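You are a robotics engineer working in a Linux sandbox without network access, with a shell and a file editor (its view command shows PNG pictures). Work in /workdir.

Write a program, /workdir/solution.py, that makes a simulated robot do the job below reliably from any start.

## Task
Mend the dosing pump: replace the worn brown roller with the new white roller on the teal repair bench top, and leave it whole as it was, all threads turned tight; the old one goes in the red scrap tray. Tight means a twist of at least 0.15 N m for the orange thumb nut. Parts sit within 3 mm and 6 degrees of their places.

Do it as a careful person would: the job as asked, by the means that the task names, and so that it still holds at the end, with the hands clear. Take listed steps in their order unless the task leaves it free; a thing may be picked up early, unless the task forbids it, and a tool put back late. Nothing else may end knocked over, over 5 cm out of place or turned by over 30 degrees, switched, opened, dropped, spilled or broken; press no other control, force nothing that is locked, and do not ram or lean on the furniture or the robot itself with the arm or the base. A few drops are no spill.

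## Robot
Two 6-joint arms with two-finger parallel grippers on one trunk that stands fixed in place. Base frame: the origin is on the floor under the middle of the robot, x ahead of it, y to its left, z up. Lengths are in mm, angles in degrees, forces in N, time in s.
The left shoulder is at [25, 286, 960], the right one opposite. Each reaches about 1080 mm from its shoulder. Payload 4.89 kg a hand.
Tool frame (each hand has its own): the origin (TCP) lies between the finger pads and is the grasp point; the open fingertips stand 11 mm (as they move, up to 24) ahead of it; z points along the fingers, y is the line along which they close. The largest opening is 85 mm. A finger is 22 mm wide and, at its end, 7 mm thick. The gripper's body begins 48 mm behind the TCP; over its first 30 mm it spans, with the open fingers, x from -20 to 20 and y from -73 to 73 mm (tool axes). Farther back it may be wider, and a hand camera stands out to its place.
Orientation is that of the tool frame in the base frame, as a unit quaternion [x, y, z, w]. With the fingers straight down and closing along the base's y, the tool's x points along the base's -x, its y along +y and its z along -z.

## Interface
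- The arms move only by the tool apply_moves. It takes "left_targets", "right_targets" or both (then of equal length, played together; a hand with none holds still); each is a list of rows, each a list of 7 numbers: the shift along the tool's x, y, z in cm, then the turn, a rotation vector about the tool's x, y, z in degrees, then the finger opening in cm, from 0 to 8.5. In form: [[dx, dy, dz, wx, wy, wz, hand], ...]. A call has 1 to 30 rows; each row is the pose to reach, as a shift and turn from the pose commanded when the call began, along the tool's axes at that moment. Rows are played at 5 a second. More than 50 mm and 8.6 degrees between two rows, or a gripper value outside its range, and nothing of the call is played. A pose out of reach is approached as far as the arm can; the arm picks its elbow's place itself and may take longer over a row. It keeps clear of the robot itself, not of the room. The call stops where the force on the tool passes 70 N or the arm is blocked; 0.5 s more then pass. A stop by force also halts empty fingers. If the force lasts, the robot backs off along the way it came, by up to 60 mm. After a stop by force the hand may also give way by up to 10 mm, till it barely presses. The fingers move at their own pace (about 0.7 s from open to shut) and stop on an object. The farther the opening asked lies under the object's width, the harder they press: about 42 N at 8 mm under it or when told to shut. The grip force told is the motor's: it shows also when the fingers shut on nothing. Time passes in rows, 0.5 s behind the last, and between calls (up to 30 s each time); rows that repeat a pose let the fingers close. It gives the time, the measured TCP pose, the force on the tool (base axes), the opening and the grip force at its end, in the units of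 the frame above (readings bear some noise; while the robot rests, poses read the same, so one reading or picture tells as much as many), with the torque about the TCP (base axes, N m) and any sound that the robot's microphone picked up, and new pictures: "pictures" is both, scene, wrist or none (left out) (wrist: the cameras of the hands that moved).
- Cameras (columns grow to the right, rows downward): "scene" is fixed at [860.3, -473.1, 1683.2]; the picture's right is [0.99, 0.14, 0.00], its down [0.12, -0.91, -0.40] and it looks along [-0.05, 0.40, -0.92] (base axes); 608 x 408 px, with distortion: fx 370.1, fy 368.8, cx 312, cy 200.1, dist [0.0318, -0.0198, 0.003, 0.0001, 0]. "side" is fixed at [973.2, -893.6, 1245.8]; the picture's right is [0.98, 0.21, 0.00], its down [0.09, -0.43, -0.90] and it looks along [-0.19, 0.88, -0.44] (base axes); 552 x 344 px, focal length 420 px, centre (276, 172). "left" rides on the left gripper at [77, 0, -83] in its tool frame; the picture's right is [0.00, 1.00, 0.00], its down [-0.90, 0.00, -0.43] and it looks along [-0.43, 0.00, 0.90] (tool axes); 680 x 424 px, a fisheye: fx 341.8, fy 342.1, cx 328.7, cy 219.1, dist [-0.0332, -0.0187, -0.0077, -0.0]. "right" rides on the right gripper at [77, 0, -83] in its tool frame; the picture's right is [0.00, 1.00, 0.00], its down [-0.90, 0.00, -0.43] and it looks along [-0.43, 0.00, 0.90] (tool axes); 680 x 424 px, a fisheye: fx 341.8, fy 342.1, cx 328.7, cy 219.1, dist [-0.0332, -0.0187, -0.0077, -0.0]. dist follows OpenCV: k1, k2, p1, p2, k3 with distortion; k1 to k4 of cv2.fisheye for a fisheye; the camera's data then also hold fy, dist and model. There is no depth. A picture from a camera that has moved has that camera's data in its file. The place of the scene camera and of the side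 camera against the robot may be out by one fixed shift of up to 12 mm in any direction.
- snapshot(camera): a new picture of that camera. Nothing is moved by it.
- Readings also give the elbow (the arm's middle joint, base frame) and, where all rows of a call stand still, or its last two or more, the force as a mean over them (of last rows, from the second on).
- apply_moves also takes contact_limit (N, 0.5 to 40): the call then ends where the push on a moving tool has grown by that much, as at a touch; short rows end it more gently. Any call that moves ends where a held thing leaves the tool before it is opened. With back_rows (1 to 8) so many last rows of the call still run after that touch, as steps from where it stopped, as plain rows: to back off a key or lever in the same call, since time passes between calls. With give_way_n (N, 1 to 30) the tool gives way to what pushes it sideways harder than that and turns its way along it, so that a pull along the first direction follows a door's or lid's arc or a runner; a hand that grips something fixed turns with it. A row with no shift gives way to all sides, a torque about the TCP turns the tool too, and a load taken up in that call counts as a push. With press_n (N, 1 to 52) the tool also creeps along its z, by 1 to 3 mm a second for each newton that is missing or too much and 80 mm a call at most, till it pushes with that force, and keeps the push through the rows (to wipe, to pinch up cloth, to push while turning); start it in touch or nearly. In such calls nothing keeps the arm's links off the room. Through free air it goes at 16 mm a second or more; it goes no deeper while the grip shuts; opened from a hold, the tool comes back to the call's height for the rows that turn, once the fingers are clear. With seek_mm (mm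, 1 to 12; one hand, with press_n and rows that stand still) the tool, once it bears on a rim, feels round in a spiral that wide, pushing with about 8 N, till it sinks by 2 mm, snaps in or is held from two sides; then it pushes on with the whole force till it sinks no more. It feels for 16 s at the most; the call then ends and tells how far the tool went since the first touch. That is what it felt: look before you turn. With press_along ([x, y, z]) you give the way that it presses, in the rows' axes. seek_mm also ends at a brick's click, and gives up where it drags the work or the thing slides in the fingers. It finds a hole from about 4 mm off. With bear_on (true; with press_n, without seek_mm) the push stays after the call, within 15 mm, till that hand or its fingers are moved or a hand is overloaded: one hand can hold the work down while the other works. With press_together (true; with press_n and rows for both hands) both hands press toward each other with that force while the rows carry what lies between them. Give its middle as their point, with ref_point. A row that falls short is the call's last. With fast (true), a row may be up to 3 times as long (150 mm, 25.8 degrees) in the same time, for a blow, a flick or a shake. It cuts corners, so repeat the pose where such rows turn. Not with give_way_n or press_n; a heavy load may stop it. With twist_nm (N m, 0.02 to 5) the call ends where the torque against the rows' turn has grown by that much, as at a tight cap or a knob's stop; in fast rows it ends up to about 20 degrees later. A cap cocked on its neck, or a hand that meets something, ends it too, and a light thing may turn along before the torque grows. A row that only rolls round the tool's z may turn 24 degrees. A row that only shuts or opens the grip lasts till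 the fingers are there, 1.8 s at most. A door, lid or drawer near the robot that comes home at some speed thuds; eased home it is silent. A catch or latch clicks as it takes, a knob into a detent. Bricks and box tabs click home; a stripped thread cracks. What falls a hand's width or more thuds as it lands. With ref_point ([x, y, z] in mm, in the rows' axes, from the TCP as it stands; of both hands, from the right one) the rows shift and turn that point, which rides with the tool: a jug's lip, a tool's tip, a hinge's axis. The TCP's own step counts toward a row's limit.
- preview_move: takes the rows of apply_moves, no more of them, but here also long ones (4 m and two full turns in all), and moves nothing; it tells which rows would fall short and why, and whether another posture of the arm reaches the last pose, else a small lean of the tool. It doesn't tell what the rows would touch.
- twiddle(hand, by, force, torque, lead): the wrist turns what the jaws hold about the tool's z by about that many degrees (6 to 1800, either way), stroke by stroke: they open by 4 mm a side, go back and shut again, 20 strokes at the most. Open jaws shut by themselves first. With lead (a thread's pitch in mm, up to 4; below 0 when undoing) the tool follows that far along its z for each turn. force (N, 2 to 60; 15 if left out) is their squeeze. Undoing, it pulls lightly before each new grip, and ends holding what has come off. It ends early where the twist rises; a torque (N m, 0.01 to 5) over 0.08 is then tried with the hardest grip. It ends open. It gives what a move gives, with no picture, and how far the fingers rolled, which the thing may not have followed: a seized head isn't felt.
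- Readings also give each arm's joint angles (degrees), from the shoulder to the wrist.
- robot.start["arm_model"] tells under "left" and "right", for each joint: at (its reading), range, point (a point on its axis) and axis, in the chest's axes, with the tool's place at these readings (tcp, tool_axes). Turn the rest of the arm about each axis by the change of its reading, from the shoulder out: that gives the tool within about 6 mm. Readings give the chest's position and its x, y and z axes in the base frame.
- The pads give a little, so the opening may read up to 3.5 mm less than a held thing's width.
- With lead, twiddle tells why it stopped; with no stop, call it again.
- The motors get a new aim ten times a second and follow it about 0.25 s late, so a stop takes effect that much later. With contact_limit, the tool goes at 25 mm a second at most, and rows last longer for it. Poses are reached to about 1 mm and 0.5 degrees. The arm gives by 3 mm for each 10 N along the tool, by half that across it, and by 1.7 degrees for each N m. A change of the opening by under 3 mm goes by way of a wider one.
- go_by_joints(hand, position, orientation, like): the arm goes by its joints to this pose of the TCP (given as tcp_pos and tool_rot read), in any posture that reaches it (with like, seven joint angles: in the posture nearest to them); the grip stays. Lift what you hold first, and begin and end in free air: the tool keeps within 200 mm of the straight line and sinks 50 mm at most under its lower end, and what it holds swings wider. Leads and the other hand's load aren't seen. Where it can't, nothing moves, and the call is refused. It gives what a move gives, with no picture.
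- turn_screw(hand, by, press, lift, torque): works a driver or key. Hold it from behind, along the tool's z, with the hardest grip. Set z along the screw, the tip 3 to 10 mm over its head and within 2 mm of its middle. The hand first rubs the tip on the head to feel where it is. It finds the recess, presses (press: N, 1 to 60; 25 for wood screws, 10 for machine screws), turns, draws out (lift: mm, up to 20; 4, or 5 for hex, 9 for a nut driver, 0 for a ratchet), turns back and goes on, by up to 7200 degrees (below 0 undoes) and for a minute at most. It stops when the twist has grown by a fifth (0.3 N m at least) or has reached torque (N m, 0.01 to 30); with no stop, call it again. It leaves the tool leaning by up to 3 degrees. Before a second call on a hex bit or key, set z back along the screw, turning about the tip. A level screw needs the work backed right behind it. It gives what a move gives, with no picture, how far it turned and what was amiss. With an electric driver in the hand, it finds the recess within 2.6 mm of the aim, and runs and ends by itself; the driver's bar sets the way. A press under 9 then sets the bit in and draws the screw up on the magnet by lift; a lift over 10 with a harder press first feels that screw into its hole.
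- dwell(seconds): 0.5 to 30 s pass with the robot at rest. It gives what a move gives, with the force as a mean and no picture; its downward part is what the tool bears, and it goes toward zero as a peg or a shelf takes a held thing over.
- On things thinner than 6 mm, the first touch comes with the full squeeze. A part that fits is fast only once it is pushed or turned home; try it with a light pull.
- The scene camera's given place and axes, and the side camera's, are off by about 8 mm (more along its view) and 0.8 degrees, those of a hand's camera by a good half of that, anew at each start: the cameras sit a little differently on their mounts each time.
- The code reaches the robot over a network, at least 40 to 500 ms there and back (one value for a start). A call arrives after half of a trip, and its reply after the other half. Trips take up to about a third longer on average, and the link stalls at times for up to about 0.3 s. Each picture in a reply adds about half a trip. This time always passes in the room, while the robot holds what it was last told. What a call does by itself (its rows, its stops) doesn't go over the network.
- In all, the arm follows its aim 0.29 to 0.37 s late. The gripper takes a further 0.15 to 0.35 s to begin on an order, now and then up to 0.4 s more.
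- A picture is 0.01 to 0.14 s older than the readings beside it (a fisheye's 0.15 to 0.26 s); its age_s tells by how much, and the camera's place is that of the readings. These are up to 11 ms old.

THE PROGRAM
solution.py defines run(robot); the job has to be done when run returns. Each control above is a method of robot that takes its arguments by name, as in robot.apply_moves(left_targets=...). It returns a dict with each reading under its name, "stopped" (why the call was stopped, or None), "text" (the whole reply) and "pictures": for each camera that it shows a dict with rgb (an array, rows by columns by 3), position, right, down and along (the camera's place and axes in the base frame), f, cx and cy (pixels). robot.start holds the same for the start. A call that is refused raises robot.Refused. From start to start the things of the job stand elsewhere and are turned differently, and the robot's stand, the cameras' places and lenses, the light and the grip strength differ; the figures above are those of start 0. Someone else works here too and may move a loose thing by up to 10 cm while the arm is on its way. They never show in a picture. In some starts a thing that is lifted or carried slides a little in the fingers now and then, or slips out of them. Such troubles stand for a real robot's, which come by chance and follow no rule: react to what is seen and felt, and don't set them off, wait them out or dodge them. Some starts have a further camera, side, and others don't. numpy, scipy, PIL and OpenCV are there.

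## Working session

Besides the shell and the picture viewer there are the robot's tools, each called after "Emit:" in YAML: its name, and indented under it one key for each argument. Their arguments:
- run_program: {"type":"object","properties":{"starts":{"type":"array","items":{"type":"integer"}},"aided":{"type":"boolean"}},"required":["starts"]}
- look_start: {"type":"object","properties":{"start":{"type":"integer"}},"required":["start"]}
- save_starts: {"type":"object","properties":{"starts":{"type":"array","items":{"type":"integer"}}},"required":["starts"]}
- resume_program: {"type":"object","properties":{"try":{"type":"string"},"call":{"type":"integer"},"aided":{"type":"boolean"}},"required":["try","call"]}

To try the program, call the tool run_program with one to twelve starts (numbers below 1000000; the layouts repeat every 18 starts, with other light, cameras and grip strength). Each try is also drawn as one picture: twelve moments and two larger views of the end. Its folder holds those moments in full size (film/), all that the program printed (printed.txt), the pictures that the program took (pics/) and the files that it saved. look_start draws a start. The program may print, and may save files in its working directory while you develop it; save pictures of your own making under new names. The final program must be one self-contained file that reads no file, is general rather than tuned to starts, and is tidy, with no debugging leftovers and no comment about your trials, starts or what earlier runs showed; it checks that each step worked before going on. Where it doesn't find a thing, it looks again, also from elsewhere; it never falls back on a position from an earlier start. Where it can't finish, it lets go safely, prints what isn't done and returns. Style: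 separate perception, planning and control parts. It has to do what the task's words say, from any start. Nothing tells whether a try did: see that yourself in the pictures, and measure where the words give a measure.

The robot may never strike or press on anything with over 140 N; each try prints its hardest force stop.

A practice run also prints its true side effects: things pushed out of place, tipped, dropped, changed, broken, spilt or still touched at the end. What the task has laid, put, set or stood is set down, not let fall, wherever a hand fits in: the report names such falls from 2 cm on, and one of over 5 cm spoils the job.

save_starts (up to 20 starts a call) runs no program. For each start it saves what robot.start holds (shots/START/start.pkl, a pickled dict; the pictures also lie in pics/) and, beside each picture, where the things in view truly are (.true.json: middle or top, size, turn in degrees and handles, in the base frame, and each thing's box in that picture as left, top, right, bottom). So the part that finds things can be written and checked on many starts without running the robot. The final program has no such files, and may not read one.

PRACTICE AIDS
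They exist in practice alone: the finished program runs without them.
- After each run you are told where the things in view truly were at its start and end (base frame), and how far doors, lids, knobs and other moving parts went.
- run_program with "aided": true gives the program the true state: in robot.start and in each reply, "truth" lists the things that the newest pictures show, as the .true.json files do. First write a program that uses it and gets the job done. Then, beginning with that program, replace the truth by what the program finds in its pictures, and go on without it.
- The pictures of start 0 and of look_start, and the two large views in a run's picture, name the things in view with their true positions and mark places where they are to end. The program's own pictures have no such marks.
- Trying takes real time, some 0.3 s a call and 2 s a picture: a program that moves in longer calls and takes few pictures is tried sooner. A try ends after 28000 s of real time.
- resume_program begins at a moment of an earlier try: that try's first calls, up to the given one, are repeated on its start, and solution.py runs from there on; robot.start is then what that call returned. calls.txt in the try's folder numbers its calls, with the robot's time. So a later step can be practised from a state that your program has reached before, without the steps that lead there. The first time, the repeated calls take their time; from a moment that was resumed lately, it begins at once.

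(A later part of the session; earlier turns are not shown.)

```bash
cd /workdir/dev; ls; ls src data; wc -l src/*.py; cat b.sh mk.sh
```

```text
a.py
b.sh
cal.pkl
cal.py
cal2.pkl
core.py
data
data.py
drill.py
e1.py
e2.py
e3.py
e4.py
e5.py
e6.py
ed.py
exp6.py
exp7.py
exp8.py
f0.log
f8.log
fake.py
fake_all.log
fk2.py
harness.py
inject.py
lib0.py
m0.png
m1.png
main.py
main_v3.py
mk.sh
mode_COVER.py
mode_DISC.py
mode_ROLLER.py
mode_WHITE.py
mont.py
nutlog.py
src
src_v1
src_v2
src_v3
summ.py
t1.py
t2.py
t3.py
t4.py
t5.py
t6.py
t7.py
t8.py
u1.py
u2.py
u3.py
u4.py
u5.py
u6.py
u7.py
u8.py
u9.py
v1.py
vis.py
w1.py
w2.py
w3.py
w4.py
w5.py
w6.py
w7.py
x1.py
x2.py
x2a.log
x2b.log
x3.py
x3a.log
x3b.log
x4.py
x5.py
x6.py
x7.py
x8.py
x9.py
y1.py
data:
r11_22
r11_23
r11_24
r11_25
r12_26
r12_27
r12_28
r12_29
r13_30
r13_31
r13_32
r13_33
r14_34
r14_35
r14_36
r14_37
r14_38
r14_39
r14_40
r14_41
r18_1000
r18_1013
r18_1016
r18_1027
r18_1029
r18_1031
r18_1039
r18_1050
r19_42
r19_43
r19_44
r19_45
r7_0
r7_15
r7_4
r7_5
r8_1
r8_10
r8_11
r8_12
r8_13
r8_2
r8_3
r8_5
r8_6
r8_7
r8_8
r8_9
r9_0
r9_15
r9_4
r9_8

src:
1_shapes.py
2_perception.py
3_planning.py
4_control.py
5_job.py
  262 src/1_shapes.py
  540 src/2_perception.py
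  279 src/3_planning.py
  649 src/4_control.py
   32 src/5_job.py
 1762 total
#!/bin/sh
cd /workdir/dev; cat src/[1-5]_*.py > main.py
#!/bin/sh
# mk.sh [extra files]: builds solution.py with the logging harness
cd /workdir/dev; ./b.sh; cat main.py harness.py "$@" > /workdir/solution.py
```

```bash
cd /workdir/dev; cat src/1_shapes.py src/2_perception.py
```

```text
"""Mends the dosing pump: opens it, swaps the worn roller for the new one, closes it and tightens the nuts.

The right hand does the work and its camera does the measuring. The file has five parts: shapes, perception,
planning, control and the job. Lengths are in mm, angles in degrees, forces in N and torques in N m.
"""
import itertools
from contextlib import suppress
from dataclasses import dataclass, replace
from functools import cached_property, lru_cache, partial

import cv2
import numpy as np
from scipy import linalg, ndimage
from scipy.spatial.transform import Rotation

# ======================================================================================================================
# Shapes: poses, and the build of the things and of the hand
# ======================================================================================================================

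X, Y, Z = np.eye(3)


def length(v):
    return np.linalg.norm(v, axis=-1)


def unit(v):
    return v / np.maximum(length(v), 1e-9)[..., None]


def wrapped(angle, period=360):
    return (angle + period / 2) % period - period / 2


def bearing(v):
    return np.degrees(np.arctan2(v[1], v[0]))


def angle_between(a, b):
    return np.degrees(np.arccos(np.clip(unit(a) @ unit(b), -1, 1)))


def turned(axis, angle=1.0):
    return cv2.Rodrigues(np.radians(angle) * np.asarray(axis, float))[0]


def rotation_vector(R):
    return Rotation.from_matrix(R).as_rotvec(degrees=True)


def swing(a, b):
    """The shortest rotation that takes direction a to direction b."""
    return turned(unit(np.cross(a, b)), angle_between(a, b))


def pointing_down(heading, lean=0.0):
    """Tool axes with the fingers down and the camera facing the heading; lean tips the fingers that way."""
    return turned(Z, heading) @ turned(Y, 180 - lean)


class Pose:
    """A position p and axes R."""

    def __init__(self, p=(0, 0, 0), R=np.eye(3)):
        self.p, self.R = np.array(p, float), np.array(R, float)

    def __mul__(self, other):
        return Pose(self.apply(other.p), self.R @ other.R)

    def inverse(self):
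        return Pose(-self.R.T @ self.p, self.R.T)

    def apply(self, points):
        return np.asarray(points) @ self.R.T + self.p

    def raised(self, height):
        return Pose(self.p + height * Z, self.R)

    def spun(self, angle):
        return Pose(self.p, self.R @ turned(Z, angle))

    def nudged(self, twist):
        """Shifted by twist[:3] and turned on the spot by the rotation vector twist[3:]."""
        return Pose(self.p + twist[:3], turned(twist[3:]) @ self.R)

    def toward(self, other, share):
        return self.nudged(share * np.r_[other.p - self.p, rotation_vector(other.R @ self.R.T)])

    def turn_to(self, other):
        return length(rotation_vector(self.R.T @ other.R))

    @property
    def axis(self):
        return self.R[:, 2]

    @property
    def yaw(self):
        return bearing(self.R[:, 0])

    @property
    def tilt(self):
        return angle_between(self.axis, Z)


def cylinder(radius, low, high, at=(0, 0), corners=40):
    around = np.arange(corners) * 2 * np.pi / corners
    rim = np.c_[np.cos(around), np.sin(around)] * radius + at
    return np.vstack([np.c_[rim, np.full(corners, z)] for z in {low, high}])


def block(x, y, z, step=np.inf):
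    """A box as its corners or, with a step, as a grid of points."""
    sides = [np.unique(np.linspace(a, b, 2 + int(abs(b - a) / step))) for a, b in (x, y, z)]
    return np.array(list(itertools.product(*sides)))


def rounded_block(x, y, z, radius):
    ball = unit(np.array([d for d in itertools.product((0, 0.5, 1), repeat=3) if max(d) == 1]))
    corners = block(x, y, z)
    outward = np.sign(corners - corners.mean(0))
    return (corners[:, None] + radius * outward[:, None] * (ball - 1)).reshape(-1, 3)


def both_sides(solid, axis=0):
    return [solid, solid * (1 - 2 * np.eye(3)[axis])]


@dataclass(frozen=True)
class Colour:
    hues: tuple = None      # lowest and highest; None for a colour that is told by its difference from the bench
    saturation: float = 0   # the least
    brightness: float = 0   # the least
    contrast: tuple = None  # the mix of red, green and blue that falls most clearly at its edge

    def resembles(self, other):
        if self.hues and other.hues:
            return self.hues[0] < other.hues[1] and other.hues[0] < self.hues[1]
        return self.hues == other.hues


ORANGE, BROWN = Colour((11, 42), 0.3, 35, (1, 0, -1)), Colour((12, 40), 0.35, 15, (0, 1, -1))
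BLUE, RED = Colour((205, 250), 0.33, 25, (0, -1, 1)), Colour((-20, 11), 0.5, 40, (1, -1, 0))
YELLOW, TEAL = Colour((46, 72), 0.45, 90), Colour((146, 200), 0.22, 25)
PALE, NOT_TEAL = Colour(brightness=55, contrast=(1, -0.4, -0.3)), Colour(contrast=(1, -0.5, -0.4))


@dataclass(frozen=True, eq=False)
class Shape:
    """A thing as a union of convex solids, in a frame at the middle of its foot."""
    colour: Colour
    solids: list            # what shows in its outline
    holes: list = ()        # rims of the openings that show from above
    holes_below: list = ()  # and of those that show from below
    faint: list = ()        # solids that show in some light only
    unseen: list = ()       # further solids that take up room
    symmetry: int = 0       # the turn about z that brings it onto itself; 0 if it is round
    reversible: bool = False
    width: float = 0        # between the fingers
    band: tuple = (0, 0)    # the heights between which the fingers hold it
    depth: float = 0        # how far the fingertips like to pass the middle of that band
    entry: float = 0        # how far above its seat it meets its pins

    @cached_property
    def bulk(self):
        return [*self.solids, *self.faint, *self.unseen]

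    @cached_property
    def points(self):
        return np.vstack(self.bulk)

    @cached_property
    def middle(self):
        return (self.points.min(0) + self.points.max(0)) / 2

    @cached_property
    def radius(self):
        return length(self.points - self.middle).max()


# The pump's frame lies on the bench under the rotor, x along the row of studs and y toward the motor housing.
STUD_X, PIN_RADIUS, PIN_ANGLES = 56, 18.9, (-90, 30, 150)
PINS = [turned(Z, angle) @ X * PIN_RADIUS for angle in PIN_ANGLES]
ROLLER_SEAT, DISC_SEAT, COVER_SEAT, NUT_SEAT = 33, 59, 65, 74
NUT_TOP, THREAD_PITCH, THREAD_LENGTH = 14, 1.0, 6.0
LABEL = np.array([38.7, 84.3, 51.4])

NUT = Shape(ORANGE, [cylinder(13, 5.3, NUT_TOP), cylinder(8, 0, 6)],
            holes=[cylinder(6, 15, 15)], holes_below=[cylinder(3.2, 0, 0)],
            width=26, band=(5.3, NUT_TOP), depth=6, entry=12)
COVER = Shape(PALE, [block((-68, 68), (-28, 28), (0, 9), step=12)], symmetry=180, reversible=True,
              width=56, band=(0, 9), depth=2.5, entry=21)
DISC = Shape(BLUE, [cylinder(27, 5, 6), cylinder(8, 6, 20)], faint=[cylinder(27, 0, 6)],
             holes=[cylinder(2.85, 6, 6, pin[:2], corners=16) for pin in PINS], symmetry=120,
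             width=17, band=(7, 19), depth=4.5, entry=6)
ROLLER = Shape(PALE, [cylinder(9.85, 0, 26.2)], holes=[cylinder(3, 26, 26)], holes_below=[cylinder(3, 0, 0)],
               reversible=True, width=19.5, band=(0, 26), depth=3, entry=32)
TRAY = Shape(RED, [rounded_block((-65, 65), (-50, 50), (0, 26), 3)], symmetry=180)
TRAY_FLOOR = 4
TRAY_BULK = [block((-65, 65), (-50, 50), (0, TRAY_FLOOR)), *both_sides(block((61, 65), (-50, 50), (0, 26))),
             *both_sides(block((-65, 65), (46, 50), (0, 26)), axis=1)]
PUMP_DECK = [block((-68, 68), (-47, 56), (0, 28)), cylinder(28, 0, ROLLER_SEAT)]
TUBE_ENDS = [*both_sides(block((27.5, 35), (-68, 0), (0, 49))), *both_sides(block((26, 37), (-50, -41), (0, 51)))]
TUBE_TRACK = [np.vstack([block((28, 45), (0, 0), (0, 54)) @ turned(Z, angle).T for angle in (first, first + 20)])
              for first in range(0, 180, 20)]
STUDS = both_sides(cylinder(3, 0, 86, (STUD_X, 0), corners=12))
PUMP = Shape(NOT_TEAL,
             [rounded_block((-75.4, 75.4), (-60.5, 112.5), (2.5, 22), 4),
              rounded_block((-75.4, 75.4), (56.3, 112.5), (10, 51), 3.8),
              *both_sides(rounded_block((46, 66), (-28, 28), (20, COVER_SEAT), 1.7))],
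             unseen=[*PUMP_DECK, *TUBE_ENDS, *TUBE_TRACK, *STUDS])
PIN_SOLIDS = [cylinder(2.5, 0, COVER_SEAT, pin[:2], corners=12) for pin in PINS]

FULL_OPENING = 85
PAD_HALF_WIDTH, PAD_LENGTH, PAD_THICKNESS = 11, 38, 7
CAMERA_ON_HAND = Pose((77, 0, -83), np.array([Y, (-0.9025, 0, -0.4307), (-0.4307, 0, 0.9025)]).T)


def fingertip(opening):
    """How far the fingertips stand ahead of the TCP."""
    return float(np.interp(opening, (20, 26, 40, 56, 70, 85), (24, 23.7, 22.6, 19.9, 16.5, 11.3)))


@lru_cache(maxsize=None)
def finger_solids(opening):
    """The pads, the backs of the fingers and their links, in the tool frame."""
    tip, face = fingertip(opening), opening / 2
    root, back = tip - PAD_LENGTH, face + PAD_THICKNESS
    pad = block((-PAD_HALF_WIDTH, PAD_HALF_WIDTH), (face, back), (root, tip), step=4.5)
    spine = np.vstack([block((-7, 7), (back, back + 3), (tip - 5, tip - 5), step=5),
                       block((-8, 8), (back, back + 9), (root, root), step=5)])
    links = np.vstack([block((-17, 17), (face + 2, face + 34), (root - 2, root - 2), step=9),
                       block((-20, 20), (12, 73), (-80, -80), step=15)])
    return [side for solid in (pad, spine, links) for side in both_sides(solid, axis=1)]


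PALM, CAMERA_BODY = block((-20, 20), (-73, 73), (-48, -48), step=14), block((55, 100), (-22, 22), (-110, -65), step=20)
WRIST = [cylinder(radius, z, z, corners=18) for radius, z in ((48, -80), (50, -130), (58, -185), (60, -240))]
HAND_BODY = np.vstack([PALM, CAMERA_BODY, *WRIST])


@dataclass(eq=False)
class Thing:
    name: str
    shape: Shape
    pose: Pose = None       # None while it is in the hand or its place isn't known
    seat: Pose = None       # where it belongs, in the pump's frame
    mounted: bool = False   # it sits on its pins and moves with the pump
    rise: float = 0         # how far above its seat it sits there
    last_seen: Pose = None  # where to begin looking when it is lost

    @property
    def place(self):
        return self.seat.raised(self.rise)

    @property
    def middle(self):
        return self.pose.apply(self.shape.middle)

    def lose(self, last_seen):
        self.last_seen, self.pose, self.mounted = last_seen, None, False


# ======================================================================================================================
# Perception: outlines of known shapes, laid on the colour edges in the pictures
# ======================================================================================================================

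# The ways in which a pose may be off, each as large as its likely error: on a level support, and in free space.
LEVEL_MOVES = np.array([[5, 0, 0, 0, 0, 0], [0, 5, 0, 0, 0, 0], [0, 0, 0, 0, 0, 8.]])
FREE_MOVES = np.diag([5, 5, 5, 20, 20, 20.])
MOUNT_ERROR = np.array([4, 4, 4, 0.5, 0.5, 0.5])
GOOD_MATCH, FAIR_MATCH = 0.7, 0.5


class View:
    """A picture with its camera. For a hand camera, mount corrects its place and opening places the fingers."""

    def __init__(self, picture, mount=np.zeros(6), opening=None):
        self.rgb = cv2.GaussianBlur(np.asarray(picture['rgb'], np.float32), (0, 0), 0.6)
        self.f = picture['f']
        self.K = np.array([[self.f, 0, picture['cx']], [0, picture.get('fy', self.f), picture['cy']], [0, 0, 1]], float)
        self.fisheye = picture.get('model') == 'fisheye'
        self.dist = np.array(picture.get('dist', np.zeros(5)), float)
        axes = np.array([picture['right'], picture['down'], picture['along']]).T
        self.stated = Pose(picture['position'], Rotation.from_matrix(axes).as_matrix())
        self.tool = self.stated * CAMERA_ON_HAND.inverse()
        self.remount(mount)
        self.visible = np.ones(self.rgb.shape[:2], bool)
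        if opening is not None:
            self.visible = ~self.silhouette([self.tool.apply(solid) for solid in finger_solids(round(opening))])
        self._masks, self._edges = {}, {}

    def remount(self, mount):
        self.pose = self.stated * Pose().nudged(mount)

    def pixels(self, points):
        q = self.pose.inverse().apply(np.atleast_2d(points))
        aside = np.maximum(length(q[:, :2]), 1e-9)
        off_axis = np.minimum(np.arctan2(aside, q[:, 2]), 1.3 if self.fisheye else 0.9)
        if self.fisheye:
            radius = off_axis * np.polyval([*self.dist[3::-1], 1], off_axis ** 2)
            flat = q[:, :2] * (radius / aside)[:, None]
        else:
            k1, k2, p1, p2, k3 = self.dist
            x, y = (q[:, :2] * (np.tan(off_axis) / aside)[:, None]).T
            r2 = x * x + y * y
            gain = np.polyval([k3, k2, k1, 1], r2)
            flat = np.c_[x * gain + 2 * p1 * x * y + p2 * (r2 + 2 * x * x),
                         y * gain + 2 * p2 * x * y + p1 * (r2 + 2 * y * y)]
        return flat * np.diag(self.K)[:2] + self.K[:2, 2]

    def rays(self, pixels):
        """Lines of sight through the pixels, in the camera's axes."""
        pixels = np.array(pixels, float).reshape(-1, 1, 2)
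        if not len(pixels):
            return np.zeros((0, 3))
        undistort = cv2.fisheye.undistortPoints if self.fisheye else cv2.undistortPoints
        flat = undistort(pixels, self.K, self.dist)[:, 0]
        return unit(np.c_[flat, np.ones(len(flat))])

    def sight(self, pixel):
        """The line of sight through one pixel, in the base's axes."""
        return self.pose.R @ self.rays(pixel)[0]

    def at_height(self, pixel, z):
        sight = self.sight(pixel)
        return self.pose.p + sight * (z - self.pose.p[2]) / min(sight[2], -0.05)

    def scale(self, point):
        """Pixels to a millimetre at that point."""
        return self.f / length(point - self.pose.p)

    def sample(self, image, points):
        """The value of a mask or channel where each point shows; 0 outside the picture."""
        column, row = np.round(self.pixels(points)).astype(int).T
        inside = (column >= 0) & (column < image.shape[1]) & (row >= 0) & (row < image.shape[0])
        return inside * image[np.where(inside, row, 0), np.where(inside, column, 0)]

    def silhouette(self, solids):
        canvas = np.zeros(self.rgb.shape[:2], np.uint8)
        for solid in solids:
            cv2.fillConvexPoly(canvas, cv2.convexHull(np.round(self.pixels(solid)).astype(np.int32)), 1)
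        return canvas > 0

    def mask(self, colour):
        if colour not in self._masks:
            self._masks[colour] = self._classify(colour) & self.visible
        return self._masks[colour]

    @cached_property
    def hsv(self):
        return cv2.cvtColor(self.rgb, cv2.COLOR_RGB2HSV)

    def _classify(self, colour):
        hue, saturation, brightness = cv2.split(self.hsv)

        def within(limits):
            low, high = limits.hues
            strong = (saturation >= limits.saturation) & (brightness >= limits.brightness)
< truncated lines 359-503 >
...ed(Z, bearing(b - a)))
        miss = sum(min((length(pixel - view.pixels(pose.apply(point))[0]) for pixel, _ in blobs), default=np.inf)
                   for blobs, point in marks) / scale
        if miss < least:
            best, least = pose, miss
    if best is None:
        return None
    moves = np.vstack([LEVEL_MOVES, [*30 * unit(best.p - view.pose.p), 0, 0, 0]])
    return fit(PUMP, best, [view], moves, gates=(15 * view.scale(best.p), 3, 2))


def first_with_pump(views):
    """The first of the views that shows the whole pump, and the pump's rough pose; or two Nones."""
    for view in views:
        pose = spot_pump(view)
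        if pose:
            return view, pose
    return None, None


def calibrate(views, pump, whole):
    """The hand camera's mount and the pump's pose, solved together from views taken with the hand turned and leaned."""
    def unpack(x):
        for view in views:
            view.remount(x[:6] * MOUNT_ERROR)
        pose = pump.nudged(np.r_[x[6:9] * 15, 0, 0, x[9] * 3])
        return [(NUT, pose * Pose((side * STUD_X, 0, NUT_SEAT))) for side in (-1, 1)] + [(whole, pose)]

    def residuals(x):
        placed = unpack(x)
        return np.concatenate([outline_distance(*placed[i], view, rays) for view, i, rays in edges])

    x = np.zeros(10)
    for gate, count in ((45, 2), (12, 2), (5, 3), (2.5, 3)):
        edges = [(view, i, edges_near(shape, pose, view, gate, most=200))
                 for i, (shape, pose) in enumerate(unpack(x)[:count]) for view in views]
        x = robust_solve(residuals, x, gate / 4)
    return x[:6] * MOUNT_ERROR, unpack(x)[-1][1], np.median(np.abs(residuals(x)))


def sightings(shape, view, level, known):
    """Pixels of patches with the shape's colour and size outside the known solids, the most isolated first."""
    size = np.ptp(shape.points, axis=0)
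    mask = view.mask(shape.colour) & ~ndimage.binary_dilation(view.silhouette(known), iterations=2)
    labels, found = ndimage.label(ndimage.binary_opening(mask))[0], []
    for label, box in enumerate(ndimage.find_objects(labels), 1):
        box = tuple(slice(max(side.start - 5, 0), side.stop + 5) for side in box)
        patch = ndimage.binary_fill_holes(labels[box] == label)
        pixel = (ndimage.center_of_mass(patch) + np.array([side.start for side in box]))[::-1]
        long, wide, _ = size * view.scale(view.at_height(pixel, level + 10))
        if 0.2 < patch.sum() / (long * wide) < 3.5 and ndimage.distance_transform_edt(patch).max() > 0.2 * wide:
            rim = ndimage.binary_dilation(patch, iterations=5) & ~ndimage.binary_dilation(patch, iterations=2)
            found.append((view.mask(TEAL)[box][rim].mean(), pixel))
    return [pixel for _, pixel in sorted(found, key=lambda entry: -entry[0])]


def crossing(views, pixels):
    """The point nearest to the lines of sight through the pixels, and by how much they miss it."""
    across = [np.eye(3) - np.outer(view.sight(pixel), view.sight(pixel)) for view, pixel in zip(views, pixels)]
    point = np.linalg.lstsq(sum(across), sum(a @ view.pose.p for a, view in zip(across, views)), rcond=None)[0]
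    return point, max(length(a @ (point - view.pose.p)) for a, view in zip(across, views))


def any_pose(shape, middle, views):
    """The pose of a part that may stand, lie or lean, from two or more views."""
    attitudes = [turned(Z, spin) for spin in range(0, shape.symmetry or 1, 30)]
    if shape is not COVER:
        tilt = 40 if shape is DISC else 90
        attitudes += [turned(Z, spin) @ turned(Y, tilt) for spin in range(0, 180 if shape.reversible else 360, 45)]
    if not shape.reversible:
        attitudes.append(turned(Y, 180))
    pose = best_fit(shape, [Pose(middle - R @ shape.middle, R) for R in attitudes], views, FREE_MOVES)
    if shape is DISC:
        pose = best_fit(shape, [pose.spun(spin) for spin in range(0, 120, 20)], views, FREE_MOVES, (8, 3))
    return pose * Pose(2 * shape.middle, turned(Y, 180)) if shape.reversible and pose.tilt > 90 else pose


def in_hand(shape, held, view):
    """Where a held part shows in the tool frame. It can slide between the pads, and pitch or spin there."""
    x, y, z = view.tool.R.T
    pose = view.tool * held
    moves = linalg.block_diag([x, 2 * z, 0.3 * y], [2 * y, 2 * pose.axis])
    pose = fit(shape, pose, [view], moves, gates=(16, 6, 3))
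    return view.tool.inverse() * pose, match(shape, pose, view)


def brown_on_top(view, pose):
    """The hues of those of 24 points on the top of a roller at that pose that show brown."""
    ring = pose.apply(cylinder(6.5, 26, 26, corners=24))
    return view.sample(view.hsv[..., 0], ring)[view.sample(view.mask(BROWN), ring)]


class Bench:
    """The bench top around the pump: its level, and which ground has been seen to be bare."""
    SIZE, CELL = 1300, 4

    def __init__(self, pump):
        self.level = pump.p[2]
        self.corner = pump.p[:2] - self.SIZE / 2
        count = self.SIZE // self.CELL
        self.cells = self.corner + (np.indices((count, count))[::-1].reshape(2, -1).T + 0.5) * self.CELL
        self.bare = np.zeros((count, count), bool)

    def add_view(self, view):
        points = np.c_[self.cells, np.full(len(self.cells), self.level)]
        steep = unit(points - view.pose.p)[:, 2] < -0.35
        self.bare |= (steep & view.sample(ndimage.binary_erosion(view.mask(TEAL)), points)).reshape(self.bare.shape)

    def footprint(self, solid):
        return cv2.convexHull(np.round(solid[:, :2] - self.corner).astype(np.int32))

    def account_for(self, thing):
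        """The ground under a known thing, and the little that it hides, holds nothing else."""
        canvas = np.zeros(self.bare.shape, np.uint8)
        cv2.fillConvexPoly(canvas, self.footprint(thing.pose.apply(thing.shape.points)) // self.CELL, 1)
        self.bare |= ndimage.binary_dilation(canvas, iterations=4)

    def near_bare(self, point):
        return self.bare.ravel()[length(self.cells - point[:2]) < 45].any()

    def strange_heights(self):
        """Ground that never showed bare may hold something that rises steeply from its edge."""
        bare = ndimage.binary_closing(self.bare, iterations=2)
        top = np.full(bare.shape, 120, np.float32)
        if bare.any():
            cv2.fillConvexPoly(top, cv2.convexHull(cv2.findNonZero(bare.astype(np.uint8))), 270)
        heights = np.minimum(2.5 * self.CELL * ndimage.distance_transform_edt(~bare), top).astype(np.float32)
        return self.level + cv2.resize(heights, (self.SIZE, self.SIZE), interpolation=cv2.INTER_NEAREST)


class Scene:
    """The things of the job and what is known of their places."""

    def __init__(self, pump):
        self.pump, self.bench = Thing('pump', PUMP), Bench(pump)
        self.tray, self.new_roller = Thing('scrap tray', TRAY), Thing('white roller', ROLLER)
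        self.nuts = [Thing(f'{name} thumb nut', NUT, seat=Pose((side * STUD_X, 0, NUT_SEAT)), mounted=True)
                     for name, side in (('left', -1), ('right', 1))]
        self.cover = Thing('cover', COVER, seat=Pose(COVER_SEAT * Z), mounted=True)
        self.disc = Thing('rotor disc', DISC, seat=Pose(DISC_SEAT * Z), mounted=True)
        self.rollers = [Thing('roller', ROLLER, seat=Pose(pin + ROLLER_SEAT * Z), mounted=True) for pin in PINS]
        self.worn_roller = None
        self.parts = [*self.nuts, self.cover, self.disc, *self.rollers, self.new_roller]
        self.place_pump(pump)

    # Keeping the books

    def place_pump(self, pose):
        self.pump.pose = pose
        for part in self.parts:
            if part.mounted:
                part.pose = pose * part.place

    def mount(self, part, rise=0.0):
        part.mounted, part.rise = True, rise
        self.place_pump(self.pump.pose)

    def note_found(self, part, pose):
        """Takes a part's new pose, turned as little as its symmetry allows. On its own pins it counts as mounted."""
        alike = [pose.spun(spin) for spin in range(0, 360, part.shape.symmetry or 360)]
        part.pose = max(alike, key=lambda rival: rival.R[:, 0] @ part.last_seen.R[:, 0])
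        if part.seat and pose.tilt < 10:
            x, y, z = pose.p - self.seat_of(part).p
            play = THREAD_LENGTH if part.shape is NUT else 0
            if np.hypot(x, y) < 2.5 and -3 < z < play + 3:
                self.mount(part, np.clip(z, 0, play))

    def seat_of(self, part):
        return self.pump.pose * part.seat

    def pump_outline(self):
        """The pump's shape together with the outer parts mounted on it."""
        mounted = [part for part in (*self.nuts, self.cover) if part.mounted]
        return Shape(PUMP.colour, PUMP.solids + [part.place.apply(s) for part in mounted for s in part.shape.solids])

    def solids(self, things):
        return [thing.pose.apply(solid) for thing in things if thing.pose
                for solid in (TRAY_BULK if thing is self.tray else thing.shape.bulk)]

    def over_pump(self, point, margin=0):
        local = self.pump.pose.inverse().apply(point)[:2]
        return ((local > PUMP.points.min(0)[:2] - margin) & (local < PUMP.points.max(0)[:2] + margin)).all()

    def in_tray(self, point):
        return (np.abs(self.tray.pose.inverse().apply(point)[:2]) < (61, 46)).all()

    def plausible(self, point):
        """Whether a part could rest at that point, as against a drawing of one on something upright."""
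        height = point[2] - self.bench.level
        if self.over_pump(point, 30):
            return -30 < height < 115
        return -30 < height < 40 and self.bench.near_bare(point)

    # Reading pictures: each reading is True if it has succeeded

    def track_pump(self, view):
        """Follows the pump in a close view, as long as it is about where it was."""
        shape, old = self.pump_outline(), self.pump.pose
        rivals = [fit(shape, old, [view], gates=gates) for gates in ((4, 2.5), (14, 6, 2.5))]
        new = max(rivals, key=lambda pose: support(shape, pose, [view]))
        if support(shape, new, [view]) < 180:
            return False
        self.place_pump(old.toward(new, 0.6) if length(new.p - old.p) < 0.8 else new)
        return True

    def find_pump(self, view):
        """Finds the pump again by its label, in a view from high up."""
        shape, old = self.pump_outline(), self.pump.pose
        labels = [view.at_height(pixel, old.p[2] + LABEL[2]) for pixel, _ in view.blobs(YELLOW)[:4]]
        attitudes = [old.spun(spin).R for spin in range(0, 360, 20)]
        pose = best_fit(shape, [old, *(Pose(label - R @ LABEL, R) for label in labels for R in attitudes)], [view])
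        if match(shape, pose, view) < FAIR_MATCH:
            return False
        self.place_pump(pose)
        return True

    def find_tray(self, view):
        found = sightings(TRAY, view, self.bench.level, [])
        middles = [view.at_height(pixel, self.bench.level + 13) - 13 * Z for pixel in found]
        guesses = [Pose(middle, turned(Z, yaw)) for middle in middles for yaw in (0, 45, 90, 135)]
        pose = best_fit(TRAY, guesses, [view]) if guesses else None
        if pose is None or match(TRAY, pose, view) < 0.6:
            return False
        self.tray.pose = pose
        return True

    def measure_rotor(self, view):
        """Reads the rotor's angle from the holes in its disc."""
        old = self.disc.pose
        pose = best_fit(DISC, [old.spun(spin) for spin in range(0, DISC.symmetry, 15)], [view], gates=(8, 3))
        if match(DISC, pose, view) < FAIR_MATCH or length(pose.p - old.p) > 3:
            return False
        for part in (self.disc, *self.rollers):
            part.seat = Pose().spun(wrapped(pose.yaw - old.yaw, DISC.symmetry)) * part.seat
        self.place_pump(self.pump.pose)
        return True

    def identify_worn_roller(self, view):
        """Picks out the brown roller and notes its own hue, by which it is told from the beige tube."""
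        worn = max(self.rollers, key=lambda roller: len(brown_on_top(view, roller.pose)))
        hues = brown_on_top(view, worn.pose)
        if len(hues) < 12:
            return False
        worn.shape = replace(ROLLER, colour=replace(BROWN, hues=(BROWN.hues[0], float(np.median(hues)) + 6)))
        worn.name, self.worn_roller, self.new_roller.seat = 'worn roller', worn, worn.seat
        return True

    def confirm(self, part, view):
        """Refines the place of a loose part, as long as it is about where it was."""
        pose = fit(part.shape, part.pose, [view])
        if length(pose.p - part.pose.p) > 5 or match(part.shape, pose, view) < GOOD_MATCH:
            return False
        part.pose = pose
        return True

    def shows_seated(self, part, view):
        seat = self.seat_of(part)
        pose = fit(part.shape, seat, [view], np.diag([0.4, 0.4, 5, 0, 0, 0])[:3])
        return match(part.shape, pose, view) >= FAIR_MATCH and pose.p[2] <= seat.p[2] + 2.5

    def shows_in_tray(self, part, view):
        self.find_tray(view)
        return any(self.in_tray(point) for point in self.spots(part, view))

    # Finding a part that may be anywhere

    def sightings(self, part, view):
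        """Pixels of patches that may be the part and aren't explained by other things."""
        others = [thing for thing in (self.pump, *self.parts)
                  if thing is not part and thing.shape.colour.resembles(part.shape.colour)]
        return sightings(part.shape, view, self.bench.level, self.solids(others))

    def spots(self, part, view):
        """Where those patches are if they are on the bench."""
        return [view.at_height(pixel, self.bench.level + 13) for pixel in self.sightings(part, view)]

    def recognise(self, part, views):
        """The part's pose from two views, or None."""
        pairs = itertools.product(*(self.sightings(part, view) for view in views))
        crossings = sorted((crossing(views, pair) for pair in pairs), key=lambda found: found[1])
        for middle, miss in [found for found in crossings if self.plausible(found[0])][:4]:
            if miss < 3 + part.shape.radius / 4:
                pose = any_pose(part.shape, middle, views)
                if np.mean([match(part.shape, pose, view) for view in views]) > FAIR_MATCH:
                    return self._at_rest(part.shape, pose, views)
        return None

    def _at_rest(self, shape, pose, views):
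        """A part that seems to stand or lie flat does so exactly, and one that seems to be on the bench is on it."""
        on_bench = abs(pose.apply(shape.points)[:, 2].min() - self.bench.level) < 4
        excess = wrapped(pose.tilt, 90)
        if abs(excess) > (10 if on_bench else 4):
            return pose
        R = turned(unit(np.cross(pose.axis, Z)), excess) @ pose.R
        pose = Pose(pose.apply(shape.middle) - R @ shape.middle, R)
        if on_bench:
            pose = pose.raised(self.bench.level - pose.apply(shape.points)[:, 2].min())
        return fit(shape, pose, views)
```

```bash
cd /workdir/dev; sed -n 90,245p src/2_perception.py
```

```text
    def _classify(self, colour):
        hue, saturation, brightness = cv2.split(self.hsv)

        def within(limits):
            low, high = limits.hues
            strong = (saturation >= limits.saturation) & (brightness >= limits.brightness)
            return strong & ((hue - low) % 360 <= high - low)

        if colour not in (TEAL, NOT_TEAL, PALE):
            return within(colour)
        teal = within(TEAL)
        washed_out = saturation < (np.percentile(saturation[teal], 65) if teal.any() else 0.42) - 0.1
        if colour is PALE:
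            return washed_out & (brightness > colour.brightness)
        teal &= ~washed_out
        return teal if colour is TEAL else ~teal

    def edges(self, colour):
        """Pairs of rays: one through the border of that colour, to a fraction of a pixel, and one a pixel outside."""
        if colour not in self._edges:
            pairs = self._border(ndimage.binary_opening(self.mask(colour)), colour.contrast)
            self._edges[colour] = self.rays(pairs).reshape(-1, 2, 3)
        return self._edges[colour]

    def _border(self, region, contrast):
        rows, columns = np.argwhere(region & ~ndimage.binary_erosion(region, border_value=1))[:30000].T
        if not len(rows):
            return []
        soft = cv2.GaussianBlur(region.astype(np.float32), (0, 0), 1.5)
        outward = -unit(np.c_[cv2.Sobel(soft, -1, 1, 0)[rows, columns], cv2.Sobel(soft, -1, 0, 1)[rows, columns]])
        steps = np.arange(-5, 4.6, 0.5)
        across = (np.c_[columns, rows][:, None] + steps[:, None] * outward[:, None]).astype(np.float32)

        def sampled(image):
            return cv2.remap(image.astype(np.float32), across, None, cv2.INTER_LINEAR, borderMode=cv2.BORDER_REPLICATE)

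        fall = np.maximum(-np.diff(sampled(self.rgb @ contrast)), 0)
        steepest = 3 + fall[:, 3:-3].argmax(1)
        fall *= np.abs(np.arange(fall.shape[1]) - steepest[:, None]) <= 3
        offset = fall @ (steps[1:] - 0.25) / np.maximum(fall.sum(1), 1e-6)
        sound = (fall.sum(1) > 5) & (sampled(self.visible)[:, 8:-2].min(1) > 0.5)
        border = np.c_[columns, rows] + offset[:, None] * outward
        return np.stack([border, border + outward], axis=1)[sound]

    def blobs(self, colour):
        """The middle pixel and the area of each patch of that colour."""
        patches = ndimage.binary_opening(self.mask(colour)).astype(np.uint8)
        _, _, stats, middles = cv2.connectedComponentsWithStats(patches)
        return [(middle, area) for middle, area in zip(middles[1:], stats[1:, cv2.CC_STAT_AREA]) if area >= 8]


def outline_distance(shape, pose, view, rays):
    """How many pixels each ray passes outside the shape's outline; below 0 inside it."""
    seen = view.pose.inverse() * pose
    ahead = unit(seen.apply(shape.middle))
    aside = unit(np.cross(Y, ahead))
    axes = np.array([aside, np.cross(ahead, aside), ahead]).T

    def flattened(points):
        points = points @ axes
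        return view.f * points[:, :2] / np.maximum(points[:, 2], 0.05 * length(points))[:, None]

    def outside(solid):
        corners = flattened(seen.apply(solid))
        corners = corners[cv2.convexHull(corners.astype(np.float32), returnPoints=False)[:, 0]]
        normals = unit((np.roll(corners, -1, 0) - corners)[:, ::-1] * (1, -1))
        return (spots @ normals.T - (corners * normals).sum(1)).max(1)

    spots = flattened(rays)
    distance = np.min([outside(solid) for solid in shape.solids], axis=0)
    for solid in shape.faint:
        distance = np.minimum(distance, np.maximum(outside(solid), 0))
    facing = seen.axis @ ahead
    holes = shape.holes if facing < -0.2 else shape.holes_below if facing > 0.2 else ()
    return np.max([distance, *(-outside(rim) for rim in holes)], axis=0)


def edges_near(shape, pose, view, gate, most=300):
    """The edge rays of the shape's colour within so many pixels of its outline, but for those that face against it."""
    pairs = view.edges(shape.colour)
    middle = view.pose.inverse().apply(pose.apply(shape.middle))
    cone = np.arcsin(min(shape.radius / length(middle), 1)) + gate / view.f
    pairs = pairs[pairs[:, 0] @ unit(middle) > np.cos(cone)]
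    on, beyond = outline_distance(shape, pose, view, pairs.reshape(-1, 3)).reshape(-1, 2).T
    rays = pairs[(np.abs(on) < gate) & (beyond > on - 0.3), 0]
    return rays[::1 + len(rays) // most]


def robust_solve(residuals, start, softness, rounds=7):
    """Gauss-Newton that gives little weight to outliers. The unknowns are scaled to about 1 and drawn lightly to 0."""
    x, identity = np.array(start, float), np.eye(len(start))
    for _ in range(rounds):
        r = residuals(x)
        slopes = np.array([(residuals(x + 1e-3 * e) - r) / 1e-3 for e in identity])
        weighted = slopes / (1 + (r / softness) ** 2)
        step = np.linalg.solve(weighted @ slopes.T + 2 * identity, -(weighted @ r + 2 * x))
        x += step
        if length(step) < 0.004:
            break
    return x


def fit(shape, pose, views, moves=LEVEL_MOVES, gates=(12, 3)):
    """The pose, reached by the given moves, that lays the shape's outline best on the edges in the views."""
    x = np.zeros(len(moves))
    for gate in gates:
        edges = [(view, edges_near(shape, pose.nudged(x @ moves), view, gate)) for view in views]
        x = robust_solve(lambda x: np.concatenate([outline_distance(shape, pose.nudged(x @ moves), view, rays)
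                                                   for view, rays in edges]), x, gate / 4)
    return pose.nudged(x @ moves)


def match(shape, pose, view):
    """The share of the outline's inside that has the shape's colour, less a penalty for that colour around it."""
    corners = view.pixels(pose.apply(shape.points))
    low, high = corners.min(0).astype(int) - 8, corners.max(0).astype(int) + 8
    step = 1 + int(np.prod(high - low) ** 0.5 / 70)
    pixels = np.mgrid[low[0]:high[0]:step, low[1]:high[1]:step].reshape(2, -1).T
    in_picture = ((pixels >= 0) & (pixels < view.visible.shape[::-1])).all(1)
    pixels = pixels[in_picture]
    pixels = pixels[view.visible[pixels[:, 1], pixels[:, 0]]]
    distance = outline_distance(shape, pose, view, view.rays(pixels))
    coloured = view.mask(shape.colour)[pixels[:, 1], pixels[:, 0]]
    inside, around = coloured[distance < -1], coloured[(distance > 1.5) & (distance < 6)]
    if in_picture.mean() < 0.5 or len(inside) < 15 or len(around) < 10:
        return 0.0
    return inside.mean() - around.mean() ** 2


def support(shape, pose, views):
    """A count of the edge points on the outline, to choose between rival poses of one shape."""
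    return sum(np.exp(-outline_distance(shape, pose, view, edges_near(shape, pose, view, 3, most=9999)) ** 2).sum()
               for view in views)


def best_fit(shape, guesses, views, moves=LEVEL_MOVES, gates=(30, 10, 3)):
    poses = [fit(shape, guess, views, moves, gates) for guess in guesses]
    return max(poses, key=lambda pose: support(shape, pose, views))


def spot_pump(view):
    """The rough pose of the whole pump from its nuts, knob and label, or None. The nuts' spacing gives the distance."""
    marks = ((view.blobs(YELLOW), LABEL), (view.blobs(BLUE), (DISC_SEAT + 15) * Z))
    oranges, best, least = sorted(view.blobs(ORANGE), key=lambda blob: -blob[1])[:20], None, 30
    for (left, left_area), (right, right_area) in itertools.permutations(oranges, 2):
        a, b = (view.at_height(pixel, view.pose.p[2] - 1) - view.pose.p for pixel in (left, right))
        middle = view.pose.p + (a + b) * STUD_X / length(a - b)
        scale = view.scale(middle)
        if not all(0.25 < area / (np.pi * (NUT.width / 2 * scale) ** 2) < 1.8 for area in (left_area, right_area)):
            continue
        pose = Pose(middle - (NUT_SEAT + 10) * Z, turned(Z, bearing(b - a)))
        miss = sum(min((length(pixel - view.pixels(pose.apply(point))[0]) for pixel, _ in blobs), default=np.inf)
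                   for blobs, point in marks) / scale
        if miss < least:
            best, least = pose, miss
```

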